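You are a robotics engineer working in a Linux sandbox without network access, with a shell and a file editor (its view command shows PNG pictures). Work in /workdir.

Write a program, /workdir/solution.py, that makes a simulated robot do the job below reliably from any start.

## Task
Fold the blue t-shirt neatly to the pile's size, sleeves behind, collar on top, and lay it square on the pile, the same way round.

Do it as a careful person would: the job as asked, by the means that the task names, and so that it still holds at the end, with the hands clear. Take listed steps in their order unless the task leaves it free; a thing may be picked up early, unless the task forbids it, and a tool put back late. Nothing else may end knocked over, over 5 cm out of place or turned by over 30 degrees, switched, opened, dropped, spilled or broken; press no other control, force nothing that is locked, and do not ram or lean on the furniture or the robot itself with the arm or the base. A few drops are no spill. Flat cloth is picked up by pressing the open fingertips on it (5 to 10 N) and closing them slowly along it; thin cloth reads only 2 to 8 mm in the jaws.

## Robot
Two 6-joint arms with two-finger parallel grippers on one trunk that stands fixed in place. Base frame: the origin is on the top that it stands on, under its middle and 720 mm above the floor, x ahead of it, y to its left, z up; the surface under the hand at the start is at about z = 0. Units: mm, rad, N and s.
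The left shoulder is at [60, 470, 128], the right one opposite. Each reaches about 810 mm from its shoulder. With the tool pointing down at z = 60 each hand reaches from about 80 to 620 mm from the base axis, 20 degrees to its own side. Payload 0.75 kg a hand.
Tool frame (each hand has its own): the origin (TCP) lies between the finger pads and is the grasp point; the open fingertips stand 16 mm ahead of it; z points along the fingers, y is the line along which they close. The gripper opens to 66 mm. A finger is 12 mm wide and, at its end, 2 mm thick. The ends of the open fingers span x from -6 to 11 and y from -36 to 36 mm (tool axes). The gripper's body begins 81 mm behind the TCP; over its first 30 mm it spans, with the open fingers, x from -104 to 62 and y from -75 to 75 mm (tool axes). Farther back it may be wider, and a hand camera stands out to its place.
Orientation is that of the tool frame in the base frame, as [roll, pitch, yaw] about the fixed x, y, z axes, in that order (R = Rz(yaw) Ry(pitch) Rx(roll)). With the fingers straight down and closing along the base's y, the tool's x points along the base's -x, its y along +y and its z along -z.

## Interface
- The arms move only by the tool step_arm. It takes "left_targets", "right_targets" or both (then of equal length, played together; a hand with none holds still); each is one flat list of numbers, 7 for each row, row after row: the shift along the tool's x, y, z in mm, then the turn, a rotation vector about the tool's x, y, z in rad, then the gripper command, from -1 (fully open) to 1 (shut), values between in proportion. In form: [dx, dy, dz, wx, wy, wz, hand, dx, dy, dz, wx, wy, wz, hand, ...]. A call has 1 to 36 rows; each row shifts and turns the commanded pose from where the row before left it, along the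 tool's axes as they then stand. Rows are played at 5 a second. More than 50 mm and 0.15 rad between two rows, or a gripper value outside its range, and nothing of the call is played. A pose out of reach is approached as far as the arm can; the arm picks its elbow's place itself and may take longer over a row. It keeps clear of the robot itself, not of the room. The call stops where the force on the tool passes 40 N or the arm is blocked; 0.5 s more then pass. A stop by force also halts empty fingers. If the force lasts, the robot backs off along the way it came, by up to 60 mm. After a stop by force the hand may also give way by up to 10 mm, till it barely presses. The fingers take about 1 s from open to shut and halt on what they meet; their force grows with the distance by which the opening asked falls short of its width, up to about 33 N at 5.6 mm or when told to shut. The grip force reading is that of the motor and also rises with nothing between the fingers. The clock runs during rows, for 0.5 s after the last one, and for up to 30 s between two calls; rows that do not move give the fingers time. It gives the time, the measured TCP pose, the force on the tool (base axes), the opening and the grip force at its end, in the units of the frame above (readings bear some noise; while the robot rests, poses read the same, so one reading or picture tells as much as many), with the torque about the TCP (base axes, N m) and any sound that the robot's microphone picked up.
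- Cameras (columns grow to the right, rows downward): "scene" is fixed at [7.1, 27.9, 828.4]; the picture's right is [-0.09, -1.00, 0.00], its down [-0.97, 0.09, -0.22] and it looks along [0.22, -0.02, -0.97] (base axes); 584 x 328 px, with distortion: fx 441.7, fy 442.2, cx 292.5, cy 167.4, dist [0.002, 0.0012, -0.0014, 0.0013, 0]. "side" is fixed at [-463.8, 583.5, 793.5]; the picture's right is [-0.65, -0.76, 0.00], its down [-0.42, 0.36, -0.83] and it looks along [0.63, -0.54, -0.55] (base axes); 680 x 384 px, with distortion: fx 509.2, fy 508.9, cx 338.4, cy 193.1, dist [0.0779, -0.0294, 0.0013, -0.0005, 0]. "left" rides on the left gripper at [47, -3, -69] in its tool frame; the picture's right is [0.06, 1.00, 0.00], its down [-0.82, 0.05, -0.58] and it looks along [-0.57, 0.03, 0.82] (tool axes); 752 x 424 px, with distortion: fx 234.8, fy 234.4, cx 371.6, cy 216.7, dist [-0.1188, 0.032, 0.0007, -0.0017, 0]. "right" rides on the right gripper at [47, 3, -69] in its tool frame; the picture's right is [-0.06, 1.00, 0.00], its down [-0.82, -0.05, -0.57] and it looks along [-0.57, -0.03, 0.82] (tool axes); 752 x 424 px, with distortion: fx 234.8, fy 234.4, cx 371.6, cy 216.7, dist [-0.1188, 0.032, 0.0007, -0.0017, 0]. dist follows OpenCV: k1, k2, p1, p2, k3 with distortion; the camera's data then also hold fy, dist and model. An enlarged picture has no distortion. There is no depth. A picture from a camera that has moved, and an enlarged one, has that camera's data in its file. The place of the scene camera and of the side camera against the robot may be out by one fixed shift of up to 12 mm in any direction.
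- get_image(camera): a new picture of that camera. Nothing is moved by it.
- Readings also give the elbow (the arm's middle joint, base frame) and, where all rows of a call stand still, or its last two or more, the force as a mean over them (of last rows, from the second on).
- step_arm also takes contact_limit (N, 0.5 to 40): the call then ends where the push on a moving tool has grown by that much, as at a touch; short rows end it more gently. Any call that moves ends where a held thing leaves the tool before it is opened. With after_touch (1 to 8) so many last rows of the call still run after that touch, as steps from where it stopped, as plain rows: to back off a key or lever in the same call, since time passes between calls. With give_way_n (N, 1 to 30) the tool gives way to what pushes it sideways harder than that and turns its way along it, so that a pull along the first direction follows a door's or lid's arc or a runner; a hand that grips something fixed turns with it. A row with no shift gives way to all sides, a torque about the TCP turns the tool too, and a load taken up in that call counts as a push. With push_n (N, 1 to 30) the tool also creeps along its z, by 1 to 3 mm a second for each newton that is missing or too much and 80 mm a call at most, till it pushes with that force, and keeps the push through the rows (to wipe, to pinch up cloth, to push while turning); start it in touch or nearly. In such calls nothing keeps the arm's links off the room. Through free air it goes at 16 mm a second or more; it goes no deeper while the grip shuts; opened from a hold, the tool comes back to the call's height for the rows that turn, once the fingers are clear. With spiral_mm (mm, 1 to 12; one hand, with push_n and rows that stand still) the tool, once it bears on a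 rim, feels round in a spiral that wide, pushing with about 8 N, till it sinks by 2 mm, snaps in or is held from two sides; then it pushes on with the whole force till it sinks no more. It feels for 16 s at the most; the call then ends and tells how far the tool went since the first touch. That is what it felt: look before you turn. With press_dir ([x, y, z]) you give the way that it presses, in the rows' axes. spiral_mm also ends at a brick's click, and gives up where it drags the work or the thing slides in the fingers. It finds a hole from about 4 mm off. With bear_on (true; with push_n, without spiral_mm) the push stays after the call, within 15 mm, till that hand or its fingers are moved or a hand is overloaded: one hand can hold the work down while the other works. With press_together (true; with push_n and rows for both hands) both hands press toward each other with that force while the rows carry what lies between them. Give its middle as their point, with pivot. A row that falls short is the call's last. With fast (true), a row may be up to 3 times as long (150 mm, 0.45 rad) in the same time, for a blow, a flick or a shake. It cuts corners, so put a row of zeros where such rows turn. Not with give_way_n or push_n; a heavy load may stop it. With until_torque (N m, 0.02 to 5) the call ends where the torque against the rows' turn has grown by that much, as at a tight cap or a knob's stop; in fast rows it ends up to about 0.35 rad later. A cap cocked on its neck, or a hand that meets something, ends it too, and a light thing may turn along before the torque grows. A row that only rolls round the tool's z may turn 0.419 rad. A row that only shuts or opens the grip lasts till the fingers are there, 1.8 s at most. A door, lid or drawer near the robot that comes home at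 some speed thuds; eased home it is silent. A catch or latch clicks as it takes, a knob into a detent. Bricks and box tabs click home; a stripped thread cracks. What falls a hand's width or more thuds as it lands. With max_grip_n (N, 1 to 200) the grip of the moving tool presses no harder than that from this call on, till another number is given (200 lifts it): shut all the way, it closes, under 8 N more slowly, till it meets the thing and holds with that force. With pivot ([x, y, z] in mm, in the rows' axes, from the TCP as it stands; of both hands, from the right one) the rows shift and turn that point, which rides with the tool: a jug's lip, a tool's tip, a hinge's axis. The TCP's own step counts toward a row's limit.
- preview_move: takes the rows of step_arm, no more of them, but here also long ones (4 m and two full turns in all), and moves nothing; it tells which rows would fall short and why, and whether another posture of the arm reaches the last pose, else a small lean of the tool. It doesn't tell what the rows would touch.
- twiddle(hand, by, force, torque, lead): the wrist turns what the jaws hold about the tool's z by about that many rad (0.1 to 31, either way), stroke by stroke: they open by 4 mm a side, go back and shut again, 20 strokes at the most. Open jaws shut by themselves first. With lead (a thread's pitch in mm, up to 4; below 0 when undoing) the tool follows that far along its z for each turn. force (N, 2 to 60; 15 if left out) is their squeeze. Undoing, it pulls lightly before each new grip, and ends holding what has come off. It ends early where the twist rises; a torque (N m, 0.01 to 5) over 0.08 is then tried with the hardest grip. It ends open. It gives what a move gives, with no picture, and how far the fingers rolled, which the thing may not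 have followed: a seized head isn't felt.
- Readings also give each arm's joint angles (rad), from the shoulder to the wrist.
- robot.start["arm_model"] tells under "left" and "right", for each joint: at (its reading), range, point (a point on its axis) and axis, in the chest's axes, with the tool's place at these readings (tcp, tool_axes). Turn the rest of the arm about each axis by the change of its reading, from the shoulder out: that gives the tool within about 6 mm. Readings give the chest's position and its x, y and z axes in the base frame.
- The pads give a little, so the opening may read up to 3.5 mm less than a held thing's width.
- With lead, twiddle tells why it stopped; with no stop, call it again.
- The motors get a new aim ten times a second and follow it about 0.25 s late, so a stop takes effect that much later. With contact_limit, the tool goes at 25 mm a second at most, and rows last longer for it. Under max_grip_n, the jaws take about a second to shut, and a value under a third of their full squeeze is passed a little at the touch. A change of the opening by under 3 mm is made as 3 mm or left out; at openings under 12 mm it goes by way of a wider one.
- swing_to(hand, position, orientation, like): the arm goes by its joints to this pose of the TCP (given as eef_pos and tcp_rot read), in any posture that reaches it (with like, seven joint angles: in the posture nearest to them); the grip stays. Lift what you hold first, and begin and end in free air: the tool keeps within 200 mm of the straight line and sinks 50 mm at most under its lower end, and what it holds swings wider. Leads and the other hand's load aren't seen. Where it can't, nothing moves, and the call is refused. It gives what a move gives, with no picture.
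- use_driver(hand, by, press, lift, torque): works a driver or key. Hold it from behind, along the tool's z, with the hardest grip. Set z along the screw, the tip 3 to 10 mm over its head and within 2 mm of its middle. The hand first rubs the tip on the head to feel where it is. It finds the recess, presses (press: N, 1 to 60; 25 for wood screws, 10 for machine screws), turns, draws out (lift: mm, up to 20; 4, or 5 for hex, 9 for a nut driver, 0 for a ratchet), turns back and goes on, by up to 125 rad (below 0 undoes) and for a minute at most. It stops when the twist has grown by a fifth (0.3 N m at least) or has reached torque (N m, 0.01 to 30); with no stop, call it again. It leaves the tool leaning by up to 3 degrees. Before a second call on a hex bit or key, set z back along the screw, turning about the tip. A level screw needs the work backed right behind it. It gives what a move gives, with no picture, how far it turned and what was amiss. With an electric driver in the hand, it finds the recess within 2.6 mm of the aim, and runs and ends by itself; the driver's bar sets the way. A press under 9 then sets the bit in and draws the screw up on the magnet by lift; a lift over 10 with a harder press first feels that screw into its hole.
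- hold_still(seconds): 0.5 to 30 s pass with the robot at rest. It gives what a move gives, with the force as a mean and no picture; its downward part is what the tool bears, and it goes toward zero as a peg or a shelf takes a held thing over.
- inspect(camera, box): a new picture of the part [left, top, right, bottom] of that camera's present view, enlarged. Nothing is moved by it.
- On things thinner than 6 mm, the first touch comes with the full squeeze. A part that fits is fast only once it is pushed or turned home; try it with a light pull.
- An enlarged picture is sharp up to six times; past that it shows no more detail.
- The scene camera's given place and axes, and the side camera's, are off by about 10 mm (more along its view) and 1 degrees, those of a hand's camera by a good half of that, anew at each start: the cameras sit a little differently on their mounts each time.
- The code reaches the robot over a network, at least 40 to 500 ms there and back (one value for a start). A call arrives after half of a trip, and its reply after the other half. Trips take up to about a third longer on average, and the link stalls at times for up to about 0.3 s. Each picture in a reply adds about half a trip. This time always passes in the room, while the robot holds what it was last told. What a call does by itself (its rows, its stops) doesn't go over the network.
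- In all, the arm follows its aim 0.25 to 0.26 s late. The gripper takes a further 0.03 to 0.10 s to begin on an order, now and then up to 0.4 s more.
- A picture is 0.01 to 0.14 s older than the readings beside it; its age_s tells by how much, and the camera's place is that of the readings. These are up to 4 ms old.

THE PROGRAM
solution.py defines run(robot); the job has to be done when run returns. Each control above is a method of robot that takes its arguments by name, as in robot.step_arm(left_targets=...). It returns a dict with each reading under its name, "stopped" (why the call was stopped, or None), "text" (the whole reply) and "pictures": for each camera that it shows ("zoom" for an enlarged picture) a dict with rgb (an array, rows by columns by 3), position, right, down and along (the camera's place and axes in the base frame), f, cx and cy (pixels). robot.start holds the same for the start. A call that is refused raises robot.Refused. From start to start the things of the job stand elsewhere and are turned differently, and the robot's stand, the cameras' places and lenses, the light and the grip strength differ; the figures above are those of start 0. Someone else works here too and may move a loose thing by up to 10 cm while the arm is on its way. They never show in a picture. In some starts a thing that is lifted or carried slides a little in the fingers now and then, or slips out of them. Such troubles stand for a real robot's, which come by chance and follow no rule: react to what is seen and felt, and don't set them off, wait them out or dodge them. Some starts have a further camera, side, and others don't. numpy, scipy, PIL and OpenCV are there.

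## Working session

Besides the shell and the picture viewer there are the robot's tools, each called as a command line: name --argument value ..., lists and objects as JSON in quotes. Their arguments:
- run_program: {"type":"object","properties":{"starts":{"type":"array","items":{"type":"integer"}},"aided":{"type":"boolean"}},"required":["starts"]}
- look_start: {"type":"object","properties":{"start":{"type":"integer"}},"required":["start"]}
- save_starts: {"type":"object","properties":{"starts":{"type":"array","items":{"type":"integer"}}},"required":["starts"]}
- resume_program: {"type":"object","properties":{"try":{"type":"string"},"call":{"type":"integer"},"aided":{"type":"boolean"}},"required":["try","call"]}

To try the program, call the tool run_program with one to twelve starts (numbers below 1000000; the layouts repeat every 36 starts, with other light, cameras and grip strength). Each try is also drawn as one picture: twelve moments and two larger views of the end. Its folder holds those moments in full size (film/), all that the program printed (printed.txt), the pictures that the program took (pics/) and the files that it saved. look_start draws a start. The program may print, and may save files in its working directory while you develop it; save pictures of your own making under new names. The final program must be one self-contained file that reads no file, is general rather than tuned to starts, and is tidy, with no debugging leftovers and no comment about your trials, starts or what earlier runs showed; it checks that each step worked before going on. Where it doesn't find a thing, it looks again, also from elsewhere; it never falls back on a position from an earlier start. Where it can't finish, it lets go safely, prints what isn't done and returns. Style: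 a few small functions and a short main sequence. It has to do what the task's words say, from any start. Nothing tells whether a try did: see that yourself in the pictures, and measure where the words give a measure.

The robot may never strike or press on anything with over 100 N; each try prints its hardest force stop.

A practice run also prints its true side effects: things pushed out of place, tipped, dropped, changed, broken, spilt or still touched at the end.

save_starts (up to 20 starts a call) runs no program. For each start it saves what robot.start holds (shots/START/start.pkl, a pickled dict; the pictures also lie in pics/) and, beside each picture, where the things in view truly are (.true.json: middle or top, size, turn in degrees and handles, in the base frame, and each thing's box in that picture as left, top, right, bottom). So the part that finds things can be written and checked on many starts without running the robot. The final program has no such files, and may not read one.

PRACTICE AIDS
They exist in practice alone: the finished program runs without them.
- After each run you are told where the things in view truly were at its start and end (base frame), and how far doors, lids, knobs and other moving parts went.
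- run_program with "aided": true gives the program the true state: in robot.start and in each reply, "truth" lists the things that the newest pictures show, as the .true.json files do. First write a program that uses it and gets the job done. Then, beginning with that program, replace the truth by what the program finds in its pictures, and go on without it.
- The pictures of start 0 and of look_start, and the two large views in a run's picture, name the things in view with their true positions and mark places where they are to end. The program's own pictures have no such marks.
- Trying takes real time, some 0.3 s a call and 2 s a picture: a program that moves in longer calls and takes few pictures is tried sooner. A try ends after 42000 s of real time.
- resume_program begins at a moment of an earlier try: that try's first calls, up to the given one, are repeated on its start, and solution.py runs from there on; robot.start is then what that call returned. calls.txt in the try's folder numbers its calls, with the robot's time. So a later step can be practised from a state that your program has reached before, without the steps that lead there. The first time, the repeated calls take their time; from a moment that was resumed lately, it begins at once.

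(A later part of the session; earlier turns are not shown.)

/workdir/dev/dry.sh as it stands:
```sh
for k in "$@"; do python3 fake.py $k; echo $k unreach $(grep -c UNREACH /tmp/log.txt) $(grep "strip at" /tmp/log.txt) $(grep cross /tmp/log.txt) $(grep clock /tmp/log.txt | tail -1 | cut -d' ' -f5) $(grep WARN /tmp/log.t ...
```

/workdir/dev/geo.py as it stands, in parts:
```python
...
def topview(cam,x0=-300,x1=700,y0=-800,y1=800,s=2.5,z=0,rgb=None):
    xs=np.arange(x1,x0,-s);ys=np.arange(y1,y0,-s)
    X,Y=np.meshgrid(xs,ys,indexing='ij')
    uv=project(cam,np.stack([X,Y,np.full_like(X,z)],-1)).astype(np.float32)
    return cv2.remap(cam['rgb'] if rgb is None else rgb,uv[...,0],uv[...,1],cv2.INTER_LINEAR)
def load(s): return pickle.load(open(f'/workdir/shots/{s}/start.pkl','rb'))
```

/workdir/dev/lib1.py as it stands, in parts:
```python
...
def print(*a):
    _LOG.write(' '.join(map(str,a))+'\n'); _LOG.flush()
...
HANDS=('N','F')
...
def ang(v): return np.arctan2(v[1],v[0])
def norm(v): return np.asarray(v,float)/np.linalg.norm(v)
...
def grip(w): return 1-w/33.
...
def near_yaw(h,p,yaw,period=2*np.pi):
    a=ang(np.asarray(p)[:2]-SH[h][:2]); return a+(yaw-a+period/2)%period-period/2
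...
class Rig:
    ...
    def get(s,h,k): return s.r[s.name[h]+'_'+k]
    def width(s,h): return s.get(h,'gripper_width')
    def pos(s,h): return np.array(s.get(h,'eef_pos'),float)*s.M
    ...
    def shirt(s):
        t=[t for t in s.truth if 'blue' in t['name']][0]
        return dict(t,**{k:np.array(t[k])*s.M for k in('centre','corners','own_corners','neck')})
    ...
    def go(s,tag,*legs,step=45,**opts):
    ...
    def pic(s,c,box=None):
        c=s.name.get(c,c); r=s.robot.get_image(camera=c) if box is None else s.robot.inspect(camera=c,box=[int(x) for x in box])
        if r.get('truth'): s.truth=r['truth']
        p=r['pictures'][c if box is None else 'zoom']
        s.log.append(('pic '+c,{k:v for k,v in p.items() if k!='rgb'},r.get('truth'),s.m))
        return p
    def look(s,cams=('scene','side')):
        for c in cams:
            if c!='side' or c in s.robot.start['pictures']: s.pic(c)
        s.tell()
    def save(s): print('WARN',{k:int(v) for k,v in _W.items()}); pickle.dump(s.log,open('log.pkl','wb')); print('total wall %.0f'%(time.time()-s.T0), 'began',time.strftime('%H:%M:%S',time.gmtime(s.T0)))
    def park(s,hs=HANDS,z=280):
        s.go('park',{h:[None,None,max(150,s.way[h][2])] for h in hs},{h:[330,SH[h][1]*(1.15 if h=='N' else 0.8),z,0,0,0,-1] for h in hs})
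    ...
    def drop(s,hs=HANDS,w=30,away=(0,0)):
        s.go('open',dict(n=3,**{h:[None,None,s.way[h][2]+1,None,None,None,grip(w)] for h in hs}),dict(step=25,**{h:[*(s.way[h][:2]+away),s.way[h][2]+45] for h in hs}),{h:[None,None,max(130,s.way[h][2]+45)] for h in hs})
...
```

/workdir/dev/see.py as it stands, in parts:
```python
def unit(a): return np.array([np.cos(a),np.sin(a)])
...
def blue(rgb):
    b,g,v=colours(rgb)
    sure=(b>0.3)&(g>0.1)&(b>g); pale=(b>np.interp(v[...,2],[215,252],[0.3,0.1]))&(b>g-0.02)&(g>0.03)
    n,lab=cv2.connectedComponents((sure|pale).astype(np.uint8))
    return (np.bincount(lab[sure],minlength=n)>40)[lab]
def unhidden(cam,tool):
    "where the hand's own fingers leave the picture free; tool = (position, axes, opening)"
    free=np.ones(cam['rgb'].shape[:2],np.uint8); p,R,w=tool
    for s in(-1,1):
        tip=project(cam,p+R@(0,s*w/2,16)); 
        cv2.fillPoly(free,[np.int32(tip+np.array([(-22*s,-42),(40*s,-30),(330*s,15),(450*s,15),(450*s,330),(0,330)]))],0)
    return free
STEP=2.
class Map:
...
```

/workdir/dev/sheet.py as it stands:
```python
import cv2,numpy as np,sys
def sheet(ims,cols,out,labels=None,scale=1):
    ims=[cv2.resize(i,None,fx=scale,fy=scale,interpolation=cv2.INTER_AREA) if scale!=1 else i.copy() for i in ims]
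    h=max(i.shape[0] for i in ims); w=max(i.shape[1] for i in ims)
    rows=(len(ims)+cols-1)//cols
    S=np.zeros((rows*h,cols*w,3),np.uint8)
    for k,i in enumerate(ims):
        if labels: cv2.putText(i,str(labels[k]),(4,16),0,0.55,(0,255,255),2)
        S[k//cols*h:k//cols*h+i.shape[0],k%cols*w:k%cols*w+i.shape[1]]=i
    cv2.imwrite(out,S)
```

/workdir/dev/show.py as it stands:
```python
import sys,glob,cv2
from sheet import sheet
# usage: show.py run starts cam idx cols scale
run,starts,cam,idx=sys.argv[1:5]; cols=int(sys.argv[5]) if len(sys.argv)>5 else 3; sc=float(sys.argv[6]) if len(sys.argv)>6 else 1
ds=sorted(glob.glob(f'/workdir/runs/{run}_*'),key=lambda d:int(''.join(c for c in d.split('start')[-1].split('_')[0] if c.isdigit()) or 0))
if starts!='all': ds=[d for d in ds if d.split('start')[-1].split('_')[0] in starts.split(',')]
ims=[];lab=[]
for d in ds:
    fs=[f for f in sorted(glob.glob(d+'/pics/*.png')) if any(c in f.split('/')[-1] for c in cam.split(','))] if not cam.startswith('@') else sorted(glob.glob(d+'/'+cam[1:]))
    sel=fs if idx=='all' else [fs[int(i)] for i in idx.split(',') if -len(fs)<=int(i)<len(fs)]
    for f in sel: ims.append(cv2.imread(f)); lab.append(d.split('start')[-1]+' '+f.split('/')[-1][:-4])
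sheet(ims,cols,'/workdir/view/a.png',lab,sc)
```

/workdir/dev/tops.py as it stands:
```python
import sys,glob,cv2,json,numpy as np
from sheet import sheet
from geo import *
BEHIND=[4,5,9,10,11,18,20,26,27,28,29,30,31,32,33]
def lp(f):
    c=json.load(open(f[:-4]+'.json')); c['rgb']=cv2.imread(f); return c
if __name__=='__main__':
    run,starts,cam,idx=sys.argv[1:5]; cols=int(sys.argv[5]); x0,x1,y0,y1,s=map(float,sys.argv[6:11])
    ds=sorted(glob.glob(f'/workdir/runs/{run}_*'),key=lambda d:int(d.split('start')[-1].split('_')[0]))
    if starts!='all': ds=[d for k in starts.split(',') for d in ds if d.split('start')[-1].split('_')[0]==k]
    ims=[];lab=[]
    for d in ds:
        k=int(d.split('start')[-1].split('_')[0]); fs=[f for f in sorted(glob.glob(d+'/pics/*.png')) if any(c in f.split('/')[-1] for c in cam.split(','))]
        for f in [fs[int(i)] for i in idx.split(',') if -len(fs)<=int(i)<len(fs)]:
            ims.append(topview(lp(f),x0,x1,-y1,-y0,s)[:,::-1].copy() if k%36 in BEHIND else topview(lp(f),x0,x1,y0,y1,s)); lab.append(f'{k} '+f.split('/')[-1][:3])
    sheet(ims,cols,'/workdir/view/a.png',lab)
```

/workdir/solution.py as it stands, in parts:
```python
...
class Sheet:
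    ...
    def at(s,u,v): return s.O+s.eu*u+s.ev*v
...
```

```bash
cd /workdir/dev; sed -n '52,66p' ../runs/012_start0/calls.txt; for k in 3 26; do grep -A3 "^park" ../runs/012_start$k/log.txt | head -1;  grep "strip" ../runs/012_start$k/log.txt; grep -n -B1 -A2 "^open" ../runs/012_start$k/log.txt | tail -9 | head -4 | cut -c1-100; sed -n '50,64p' ../runs/012_start$k/calls.txt | tr '\n' ';'; echo; done
```

```text
52 77.4 s get_image
53 80.8 s step_arm
54 80.9 s get_image
55 81.0 s get_image
56 81.2 s get_image
57 83.8 s step_arm
58 86.0 s step_arm
59 86.0 s get_image
60 86.2 s get_image
61 90.4 s step_arm
62 90.5 s get_image
63 96.3 s step_arm
64 96.4 s get_image
65 96.5 s get_image
66 97.5 s step_arm
park wall 3 clock 85.6 
    strip at [ 360. -100.]
    strip [[-9.0, 405.0], [59.0, 423.0], [-19.0, 71.0], [79.0, 76.0], [18.0, -7.0]]
89-    TRUTH [[265.0, 301.0, 2.0], [195.0, 295.0, 1.0], [384.0, -12.0, 5.0], [289.0, -39.0, 2.0]] ne
90:open wall 28 clock 78.6 
91-    N cmd [149. 264. 130.] off [ 2.4  1.5 -4.1] rot [ 0.6 -0.8  0.2] tilt 31 F [-0.1, -2.3, -6.2]
92-    F cmd [270. -86. 130.] off [ 0.4 -2.4 -9. ] rot [-1.1  0.2 -0.2] tilt 29 F [1.3, 1.5, -8.0] w
50 75.8 s get_image;51 78.6 s step_arm;52 80.8 s step_arm;53 81.0 s get_image;54 81.4 s get_image;55 85.6 s step_arm;56 85.9 s get_image;57 91.5 s step_arm;58 91.7 s get_image;59 92.1 s get_image;60 93.3 s step_arm;61 93.5 s get_image;62 93.9 s get_image;63 95.3 s step_arm;64 98.0 s step_arm;
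park wall 3 clock 104.8 
    strip at [ 310.  -369.9]
    strip [[23.0, 413.0], [-28.0, 403.0], [60.0, 97.0], [-36.0, 93.0], [21.0, -9.0]]
89-    TRUTH [[295.0, 43.0, 5.0], [242.0, 33.0, 2.0], [331.0, -273.0, 1.0], [236.0, -278.0, 18.0]] n
90:open wall 29 clock 97.3 
91-    N cmd [383.  36. 130.] off [  1.7   1.3 -12.6] rot [ 1.   0.9 -0. ] tilt 28 F [6.0, -7.3, -3.
92-    F cmd [ 384. -333.  130.] off [ 0.6  0.6 -6.9] rot [-0.2  1.1  0.1] tilt 31 F [2.3, 1.0, -5.3
50 93.9 s get_image;51 97.3 s step_arm;52 99.5 s step_arm;53 99.9 s get_image;54 100.5 s get_image;55 104.8 s step_arm;56 105.1 s get_image;57 111.6 s step_arm;58 112.1 s get_image;59 112.7 s get_image;60 114.1 s step_arm;61 114.6 s get_image;62 115.1 s get_image;63 116.8 s step_arm;64 119.6 s step_arm;
```

```bash
cd /workdir/dev; cat > e11.py <<'E'
def perp(v): return np.array([-v[1],v[0]])
def view(b,h,centre,reach,z):
    c=b.pic(h); n=b.name[h]; tool=(np.array(b.r[n+'_eef_pos']),Rot.from_euler('xyz',b.r[n+'_tcp_rot']).as_matrix(),b.width(h))
    return Map(c,blue(c['rgb']),centre,reach,z,unhidden(c,tool),b.M)
def pair(c,a,half,z,lean,roll=0):
    w=perp(a)
    return {h:[*(c+w*s*half),z,near_yaw(h,c,ang(-w*s)),*(-w*s*l+a*roll)] for h,s,l in(('N',1,lean[0]),('F',-1,lean[1]))}
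def rim(b,h,p,out):
    m=view(b,h,p,90,4); s=np.arange(-40,71,2.); Q=(p+s[:,None,None]*out+np.arange(-20,21,4.)[:,None]*perp(out)-m.origin)/STEP
    v=cv2.remap(m.value,Q.astype(np.float32),None,cv2.INTER_LINEAR).mean(1); return s[np.argmax(np.cumsum(v))]
def state(b,tag,cams=('N',)):
    for c in cams: b.pic(c)
    t=b.shirt(); A,B=b.pos('N'),b.pos('F'); c=(A+B)/2; w=norm((A-B)*(1,1,0)); R=np.array([w,np.cross(w,[0,0,1]),[0,0,1]])
    print('STATE',tag,'half %.0f dz %.0f w %.1f %.1f'%(np.linalg.norm(A-B)/2,A[2]-B[2],b.width('N'),b.width('F')),*[(R@(np.array(p)-c)).round() for p in(*t['own_corners'],t['neck'])])
def run(robot):
    b=Rig(robot,1); b.pic('scene'); t=b.shirt(); inset=30; l0=0.55; v0=228
    neck=t['neck'][:2]; hem=t['own_corners'][:2,:2].mean(0)
    if b.dry: neck,hem=np.array([372.,-92]),np.array([263.,315])
    ev=unit(np.radians(106)); c=neck+ev*v0+perp(ev)*-10; a0=-ev; w=perp(a0)
    b.go('over',pair(c,a0,80,200,(0.45,0.45)),pair(c,a0,80,75,(0.45,0.45))); G={}
    for h,s in(('N',1),('F',-1)):
        p=c+w*s*80; r=0 if b.dry else rim(b,h,p,w*s); G[h]=p+w*s*(r-inset); print('rim',h,r)
    c=(G['N']+G['F'])/2; half=max(56,np.linalg.norm(G['N']-G['F'])/2); L=np.array([l0,l0]); print('half',half)
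    b.go('down',{h:v+[grip(44)] for h,v in pair(c,a0,half,40,L).items()},dict(step=10,**pair(c,a0,half,13,L)))
    for h in HANDS: b.pic(h)
    b.go('close',{h:[None]*6+[1] for h in HANDS},max_grip_n=25)
    c1=c-ev*110; H=275
    b.go('lift',dict(step=25,**pair(c+(c1-c)*0.1,a0,half,90,L)),pair(c1,a0,half,H,L),step=30); state(b,'lift',('side','N','F'))
    a1=np.array([1.,0]); turn=ang(a1)-ang(a0); cs=np.array([440.,10])
    b.go('carry',*[pair(c1+(cs-c1)*f,unit(ang(a0)+turn*f),half,H,L) for f in(0.25,0.5,0.75,1)],dict(n=4,N=[]),step=30); state(b,'carry',('side','scene','N','F'))
    for dl,dh in((0.2,0),(0.4,0),(0.4,-10),(0.2,0)):
        b.go('lean',dict(n=2,**pair(cs,a1,half+dh,H,L+dl)),dict(n=3,N=[])); state(b,'lean %s %s'%(dl,dh),('side','N','F'))
    L=L+0.2; at=lambda s,z:pair(cs-a1*s,a1,half,z,L)
    b.go('lay',at(20,230),at(70,185),at(180,90),at(215,45),step=25); state(b,'lay',('scene',))
    b.go('drag',at(290,45),step=25); state(b,'drag',('scene',))
    b.drop(); b.park(); b.look(); b.save()
E
cat lib1.py see.py e11.py > ../solution.py; bash dry.sh 0; grep -E "tilt|UNRE" /tmp/log.txt | cut -c1-100 | head -30
```

```text
0 unreach 0 29.9 over/hands:-27 lift/hands:-26 carry/hands:-24
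    N cmd [396. 152.  75.] off [0. 0. 0.] rot [-0.  0. -0.] tilt 26 F [0.7, 0.2, -0.1] w 66.0 gf 0
    F cmd [242. 108.  75.] off [ 0. -0.  0.] rot [-0. -0. -0.] tilt 26 F [2.1, 2.5, 1.8] w 66.0 gf 0
    N cmd [373. 145.  13.] off [0. 0. 0.] rot [ 0.  0. -0.] tilt 32 F [0.7, 0.2, -0.1] w 44.0 gf 0
    F cmd [265. 114.  13.] off [ 0. -0.  0.] rot [-0.  0. -0.] tilt 32 F [2.1, 2.5, 1.8] w 44.0 gf 0
    N cmd [373. 145.  13.] off [0. 0. 0.] rot [ 0.  0. -0.] tilt 32 F [0.7, 0.2, -0.1] w 3.0 gf 25
    F cmd [265. 114.  13.] off [ 0. -0.  0.] rot [-0.  0. -0.] tilt 32 F [2.1, 2.5, 1.8] w 3.0 gf 25
    N cmd [403.  40. 275.] off [ 0.  0. -0.] rot [ 0.  0. -0.] tilt 28 F [0.7, 0.2, -0.1] w 3.0 gf 2
    F cmd [295.   9. 275.] off [0. 0. 0.] rot [-0.  0. -0.] tilt 32 F [2.1, 2.5, 1.8] w 3.0 gf 25
    N cmd [440.  66. 275.] off [ 0.  0. -0.] rot [ 0.  0. -0.] tilt 32 F [0.7, 0.2, -0.1] w 3.0 gf 2
    F cmd [440. -46. 275.] off [0. 0. 0.] rot [-0.  0. -0.] tilt 32 F [2.1, 2.5, 1.8] w 3.0 gf 25
    N cmd [440.  66. 275.] off [ 0.  0. -0.] rot [ 0.  0. -0.] tilt 43 F [0.7, 0.2, -0.1] w 3.0 gf 2
    F cmd [440. -46. 275.] off [0. 0. 0.] rot [-0.  0.  0.] tilt 43 F [2.1, 2.5, 1.8] w 3.0 gf 25
    N cmd [440.  66. 275.] off [ 0.  0. -0.] rot [ 0.  0. -0.] tilt 54 F [0.7, 0.2, -0.1] w 3.0 gf 2
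    F cmd [440. -46. 275.] off [0. 0. 0.] rot [-0.  0. -0.] tilt 54 F [2.1, 2.5, 1.8] w 3.0 gf 25
    N cmd [440.  56. 275.] off [ 0.  0. -0.] rot [ 0.  0. -0.] tilt 54 F [0.7, 0.2, -0.1] w 3.0 gf 2
    F cmd [440. -36. 275.] off [0. 0. 0.] rot [-0.  0.  0.] tilt 54 F [2.1, 2.5, 1.8] w 3.0 gf 25
    N cmd [440.  66. 275.] off [ 0.  0. -0.] rot [ 0.  0. -0.] tilt 43 F [0.7, 0.2, -0.1] w 3.0 gf 2
    F cmd [440. -46. 275.] off [0. 0. 0.] rot [-0.  0.  0.] tilt 43 F [2.1, 2.5, 1.8] w 3.0 gf 25
    N cmd [225.  66.  45.] off [ 0.  0. -0.] rot [ 0.  0. -0.] tilt 43 F [0.7, 0.2, -0.1] w 3.0 gf 2
    F cmd [225. -46.  45.] off [ 0. -0.  0.] rot [-0.  0.  0.] tilt 43 F [2.1, 2.5, 1.8] w 3.0 gf 25
    N cmd [150.  66.  45.] off [0. 0. 0.] rot [ 0.  0. -0.] tilt 43 F [0.7, 0.2, -0.1] w 3.0 gf 25
    F cmd [150. -46.  45.] off [ 0. -0.  0.] rot [-0.  0.  0.] tilt 43 F [2.1, 2.5, 1.8] w 3.0 gf 25
    N cmd [150.  66. 130.] off [0. 0. 0.] rot [ 0.  0. -0.] tilt 43 F [0.7, 0.2, -0.1] w 30.0 gf 0
    F cmd [150. -46. 130.] off [ 0. -0.  0.] rot [-0.  0.  0.] tilt 43 F [2.1, 2.5, 1.8] w 30.0 gf 0
    N cmd [330. 540. 280.] off [ 0. -0.  0.] rot [ 0.  0. -0.] tilt 0 F [0.7, 0.2, -0.1] w 66.0 gf 0
    F cmd [ 330. -376.  280.] off [0. 0. 0.] rot [-0.  0.  0.] tilt 0 F [2.1, 2.5, 1.8] w 66.0 gf 0
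```

```bash
cd /workdir/dev; sed -i 's/(0.45,0.45)/(0.55,0.55)/g; s/cs=np.array(\[440.,10\])/cs=np.array([450.,45])/; s/half=max(56/half=max(60/' e11.py; cat lib1.py see.py e11.py > ../solution.py; bash dry.sh 0
```

```text
0 unreach 0 29.9 over/hands:-21 lift/hands:-25 carry/hands:-24
```

resume_program --try "012_start0" --call 62 --aided true

```text
start 0: the program ran to its end; ended at 132 s after 40 calls; force stops 0; side effects: none; picture: runs/013_start0/film.png
truly, at the start (base frame, mm): blue t-shirt middle [229.0, 65.0, 25.0], its own corners (two of the hem, then the upper outer ends) [[196.0, 89.0, 2.0], [222.0, 31.0, 39.0], [220.0, -44.0, 18.0], [208.0, 180.0, 1.0]], the middle of its top edge [329.0, -20.0, 5.0], 23% lying open; folded t-shirt middle [280.0, -223.0, 31.0], turned -78.0 degrees; folded t-shirt middle [290.0, -211.0, 10.0], turned -81.0 degrees
truly, at the end (base frame, mm): blue t-shirt middle [252.0, 52.0, 16.0], its own corners (two of the hem, then the upper outer ends) [[318.0, 104.0, 7.0], [303.0, 16.0, 5.0], [316.0, 39.0, 9.0], [334.0, 56.0, 1.0]], the middle of its top edge [379.0, 37.0, 2.0], 30% lying open; folded t-shirt middle [280.0, -223.0, 31.0], turned -78.0 degrees; folded t-shirt middle [290.0, -211.0, 10.0], turned -81.0 degrees
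```

```bash
cd /workdir/dev; grep -E "STATE|rim|half|SHORT|wall" ../runs/013_start0/log.txt | cut -c1-200; python3 show.py 013 0 side,scene all 4 0.72; cp ../view/a.png ../view/b.png;  python3 show.py 013 0 left,right all 4 0.62
```

```text
over wall 4 clock 96.6 
rim N -2.0
rim F 0.0
half 60
down wall 8 clock 98.4 
close wall 31 clock 101.0 
lift wall 34 clock 104.0 
STATE lift half 59 dz -3 w 5.0 4.8 [  85.   -7. -183.] [ -28.  -19. -207.] [  -0.    4. -175.] [  25.   -8. -186.] [ -12.   41. -223.]
carry wall 42 clock 108.2 
STATE carry half 61 dz -15 w 4.8 4.4 [  62.  -16. -194.] [ -25.  -28. -187.] [  -7.    7. -157.] [   2.  -10. -191.] [ -46.    9. -215.]
lean wall 16 clock 110.3 
STATE lean 0.2 0 half 59 dz -5 w 4.8 4.4 [  44.  -15. -188.] [  -8.  -31. -183.] [  -8.   19. -153.] [  -3.    3. -186.] [ -31.   22. -214.]
lean wall 15 clock 112.3 
STATE lean 0.4 0 half 58 dz -4 w 4.8 4.4 [  23.   -8. -185.] [  -0.  -24. -175.] [ -15.   31. -145.] [ -16.   18. -179.] [ -34.   34. -206.]
lean wall 16 clock 114.3 
STATE lean 0.4 -10 half 53 dz -7 w 4.8 4.4 [  16.   -4. -186.] [  -3.  -20. -174.] [ -19.   33. -143.] [ -21.   24. -179.] [ -41.   39. -203.]
lean wall 15 clock 116.3 
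STATE lean 0.2 0 half 61 dz -7 w 4.8 4.4 [  41.   -9. -190.] [ -22.  -25. -184.] [ -15.   20. -153.] [  -3.    8. -188.] [ -37.   20. -213.]
lay wall 39 clock 120.3 
STATE lay half 60 dz -4 w 4.8 4.4 [ 50. 149. -41.] [-35. 130. -44.] [-15. 148. -38.] [  4. 165. -46.] [-18. 215. -45.]
drag wall 17 clock 121.7 
STATE drag half 60 dz -0 w 4.8 4.4 [ 56. 154. -31.] [-32. 139. -32.] [ -9. 153. -28.] [  8. 170. -37.] [-13. 216. -36.]
open wall 58 clock 128.4 
park wall 2 clock 132.0 
total wall 338 began 01:45:35
```

View /workdir/view/b.png

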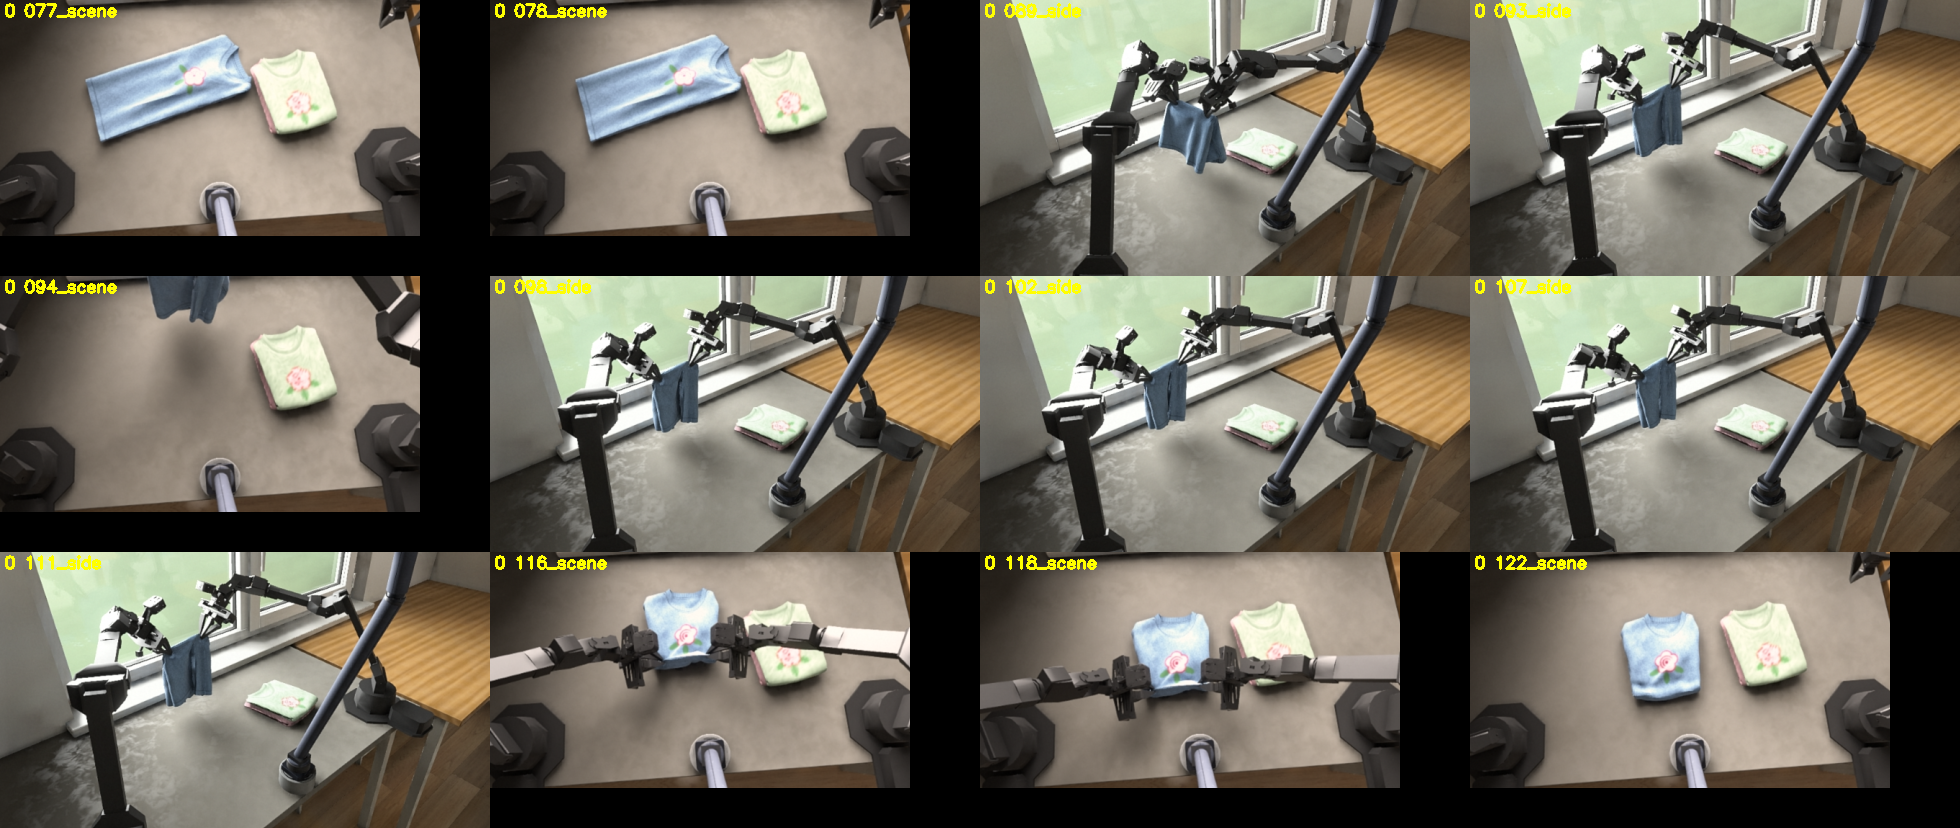

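View /workdir/view/a.png

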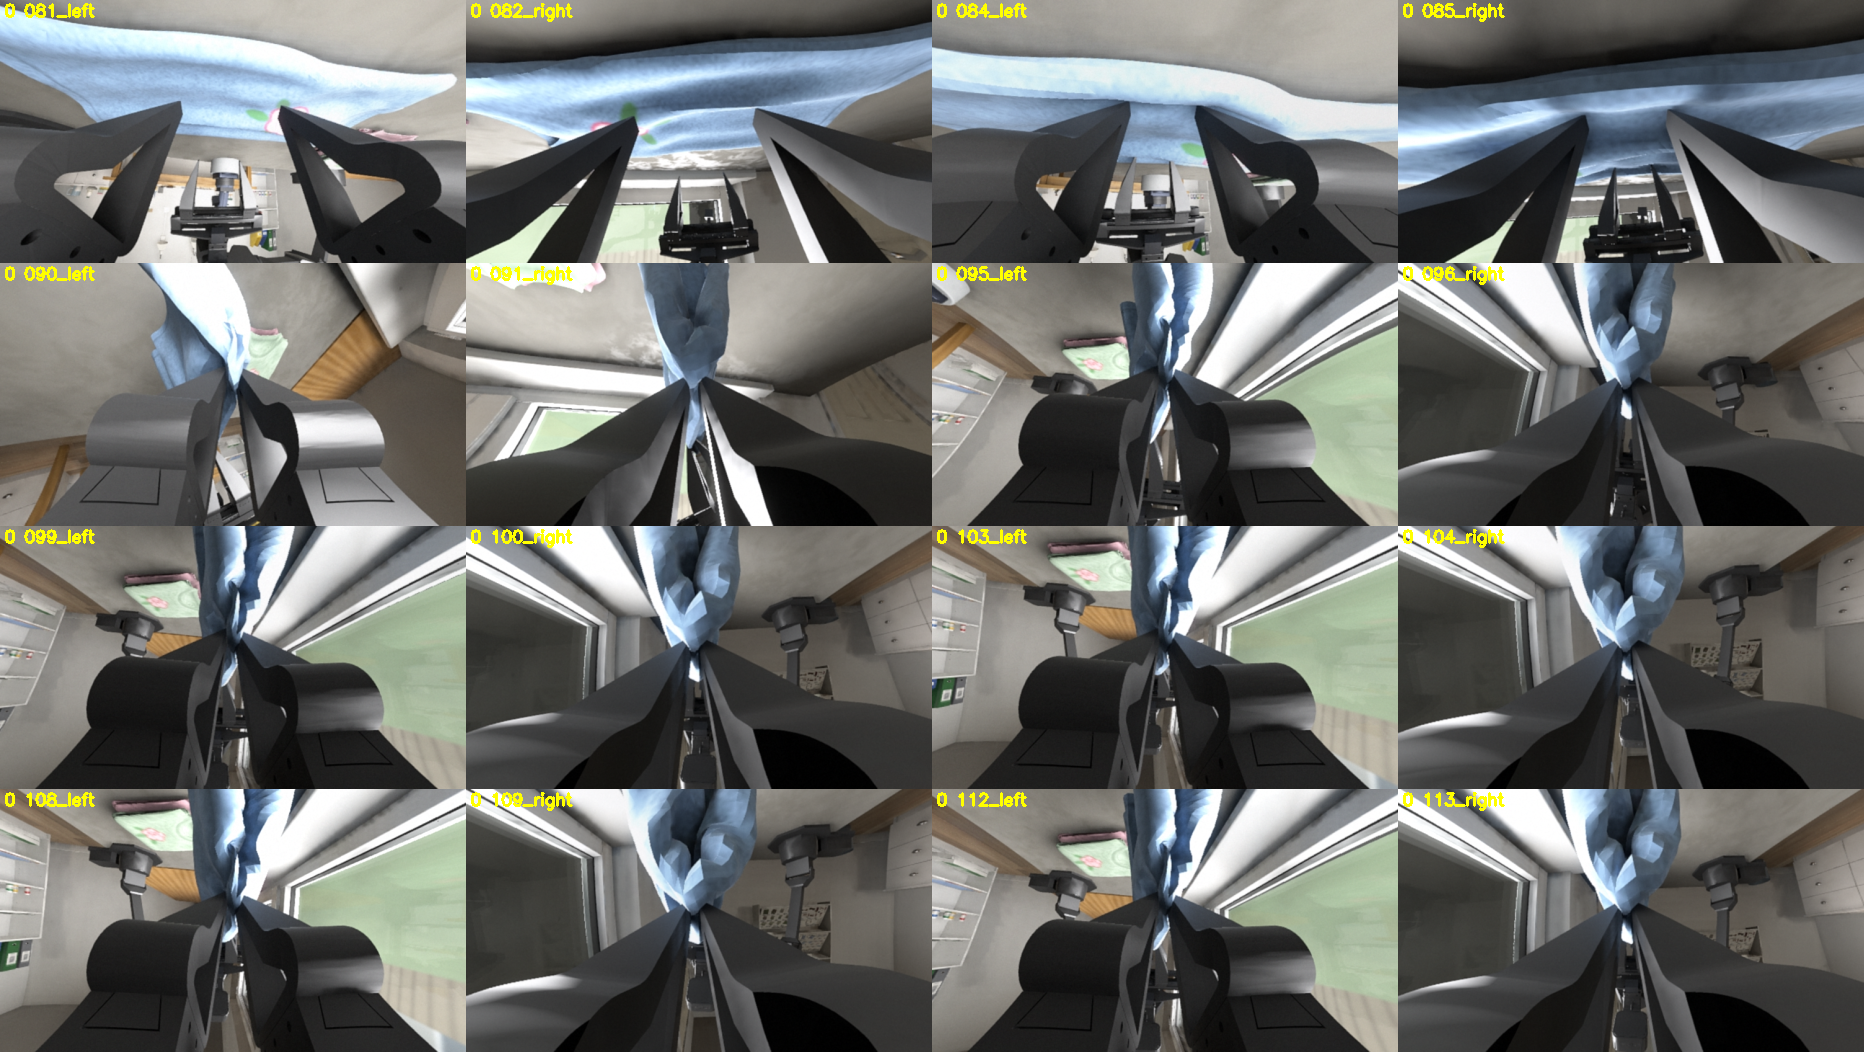

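```bash
cd /workdir/dev; cat geo.py | head -30; python3 - <<'E'
import cv2,json,numpy as np
from geo import *
from tops import lp
c=lp('/workdir/runs/013_start0/pics/122_scene.png')
a=topview(c,80,450,-380,200,0.6)
cv2.imwrite('/workdir/view/a.png',a)
E
ls ../runs/013_start0/film
```

```text
import numpy as np, cv2, pickle, json
def project(cam,P):
    P=np.asarray(P,float)-np.asarray(cam['position'])
    x=P@np.asarray(cam['right']);y=P@np.asarray(cam['down']);z=P@np.asarray(cam['along'])
    z=np.maximum(z,1e-3)
    x=x/z;y=y/z
    d=cam.get('dist')
    if d is not None:
        k1,k2,p1,p2,k3=d; r=x*x+y*y; g=1+k1*r+k2*r*r+k3*r**3
        x,y=x*g+2*p1*x*y+p2*(r+2*x*x),y*g+p1*(r+2*y*y)+2*p2*x*y
    return np.stack([cam['f']*x+cam['cx'],cam.get('fy',cam['f'])*y+cam['cy']],-1)
def topview(cam,x0=-300,x1=700,y0=-800,y1=800,s=2.5,z=0,rgb=None):
    xs=np.arange(x1,x0,-s);ys=np.arange(y1,y0,-s)
    X,Y=np.meshgrid(xs,ys,indexing='ij')
    uv=project(cam,np.stack([X,Y,np.full_like(X,z)],-1)).astype(np.float32)
    return cv2.remap(cam['rgb'] if rgb is None else rgb,uv[...,0],uv[...,1],cv2.INTER_LINEAR)
def load(s): return pickle.load(open(f'/workdir/shots/{s}/start.pkl','rb'))
00_0s.png
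01_11s.png
02_31s.png
03_44s.png
04_59s.png
05_77s.png
06_90s.png
07_97s.png
08_108s.png
09_120s.png
10_128s.png
11_132s.png
```

View /workdir/view/a.png

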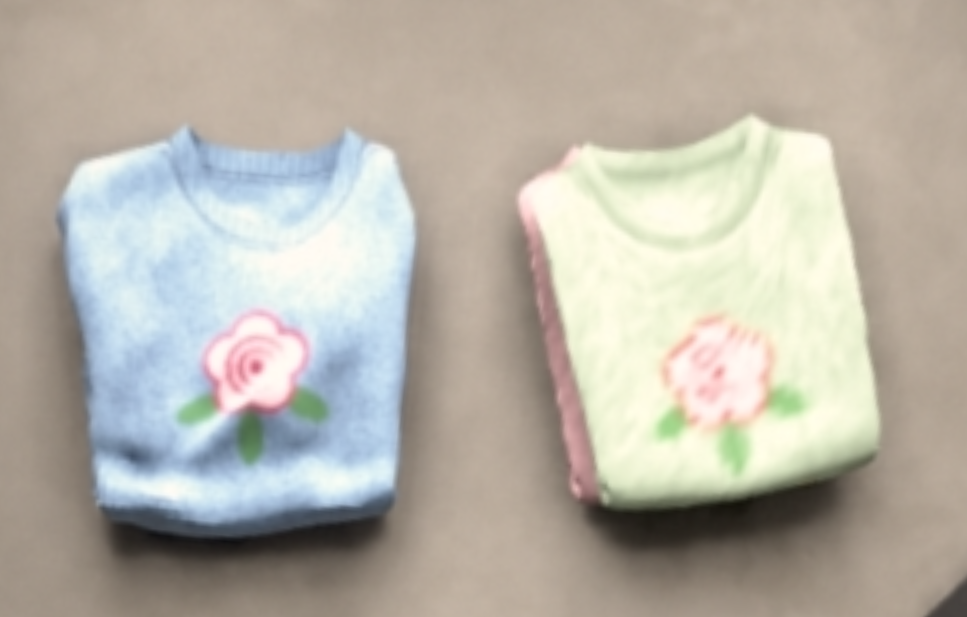

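View /workdir/runs/013_start0/film.png

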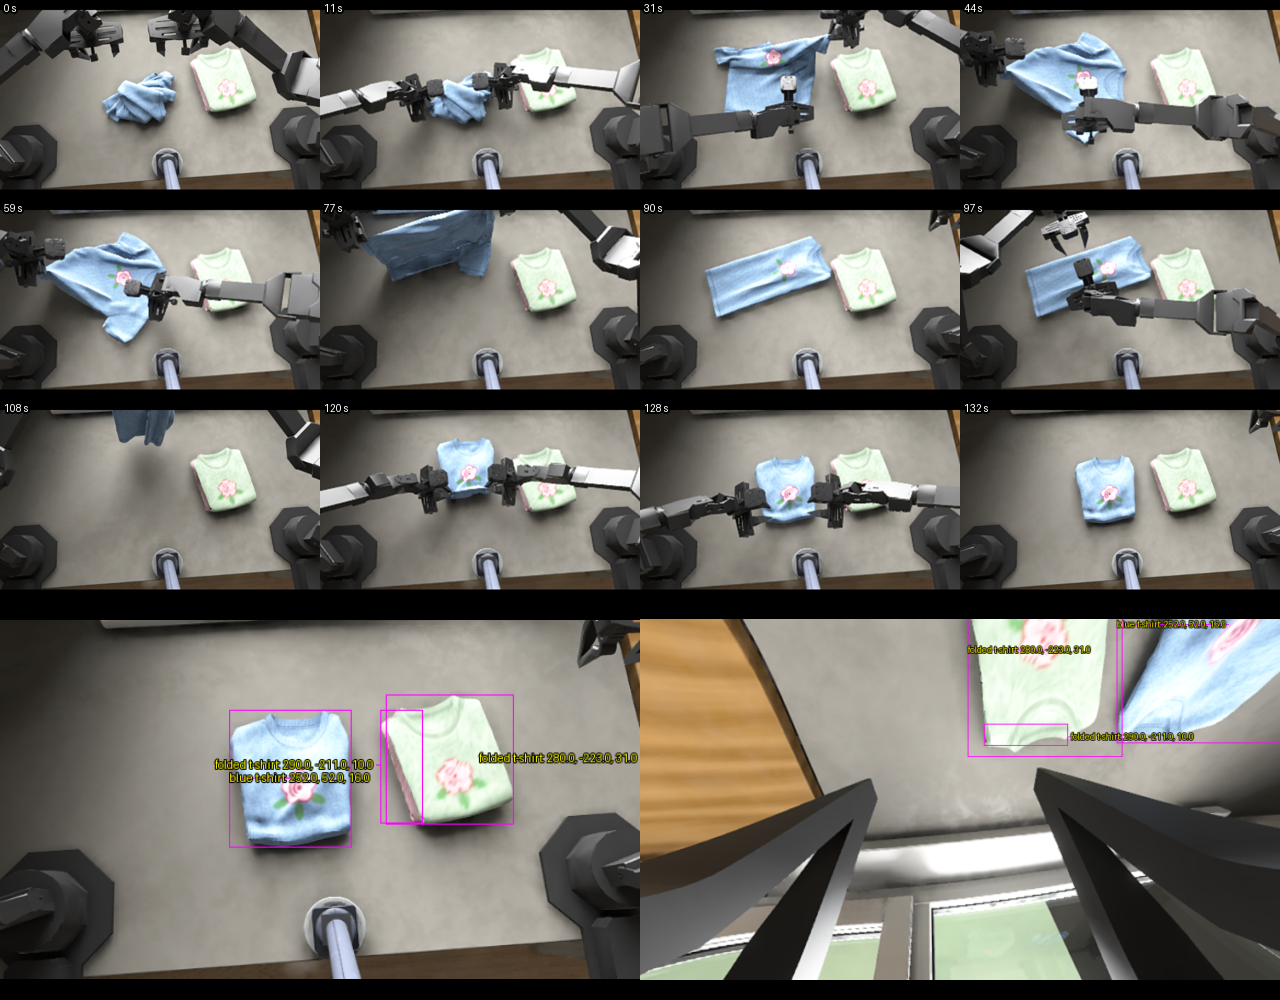

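```bash
cd /workdir/dev
for k in 2 8 17 20; do echo == $k; grep -B3 -A1 SHORT ../runs/012_start$k/log.txt | cut -c1-330; done; cat ../runs/012_start20/printed.txt; python3 - <<'E'
import pickle,numpy as np
for k in [20]:
    L=pickle.load(open(f'/workdir/runs/012_start{k}/log.pkl','rb')); last=None
    for e in L:
        if not e[0].startswith('pic'): tag=e[0]; continue
        if e[2]:
            p=[(t['centre'],t.get('turn_deg',t.get('yaw'))) for t in e[2] if 'folded' in t['name']][:1]
            if p and p!=last: print(tag,p); last=p
E
```

```text
== 2
open wall 39 clock 138.2 
    N cmd [  85. -210.  130.] off [ 21.2   4.9 -50.5] rot [ 1.5 -0.5  0.3] tilt 49 F [2.1, 8.9, -4.0] w 30.0 gf 0
    F cmd [ 110. -352.  130.] off [  8.2  -0.2 -32.6] rot [ 0.  -0.2 -0.1] tilt 25 F [0.1, 0.6, -6.2] w 30.0 gf 0
    SHORT 
park wall 13 clock 143.2 
== 8
    F cmd [ 153. -384.  130.] off [6.1 6.4 8. ] rot [0.  0.8 0.3] tilt 24 F [0.4, 2.4, -6.1] w 29.6 gf 0
park wall 4 clock 115.0 
    N cmd [330. 540. 280.] off [-2.4  1.9 55.1] rot [ 1.6 -0.3  0.9] tilt 2 F [-7.9, -2.6, -10.0] w 65.9 gf 0
    SHORT 
look wall 2 clock 116.9 
== 17
lay wall 69 clock 118.5 
    N cmd [  90. -253.   78.] off [26.9 15.4 21.2] rot [ 4.9 -1.2  2. ] tilt 54 F [0.4, 1.8, 3.8] w 5.0 gf 26
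    F cmd [ 171. -372.   78.] off [14.1 13.  19.8] rot [-0.9  1.7  0.3] tilt 23 F [4.3, 1.5, 4.2] w 2.0 gf 33
    SHORT 
    TRUTH [[247.0, -193.0, 50.0], [320.0, -315.0, 29.0], [317.0, -200.0, 42.0], [275.0, -234.0, 45.0]] neck [ 309. -159.   17.] open 0.32 top 109.0 {}
== 20
    N cmd [315. 293. 320.] off [-30.   -9.3  65.7] rot [-9.9 -0.1  0.5] tilt 33 F [-0.8, 1.4, -0.9] w 4.1 gf 27
    F cmd [ 315. -163.  320.] off [-27.5   9.8  63. ] rot [ 9.3 -0.3 -0.2] tilt 32 F [0.3, -0.1, -1.6] w 0.0 gf 21
    TEXT stopped in row 14 (right hand): the held thing left the tool; the commanded pose is now the measured one
    SHORT 
lay1 wall 86 clock 19.8 
over [([230.0, 285.0, 31.0], 103.0)]
near [([220.0, 273.0, 10.0], 101.0)]
look [([230.0, 285.0, 31.0], 103.0)]
aside [([210.0, 306.0, 31.0], 110.0)]
```

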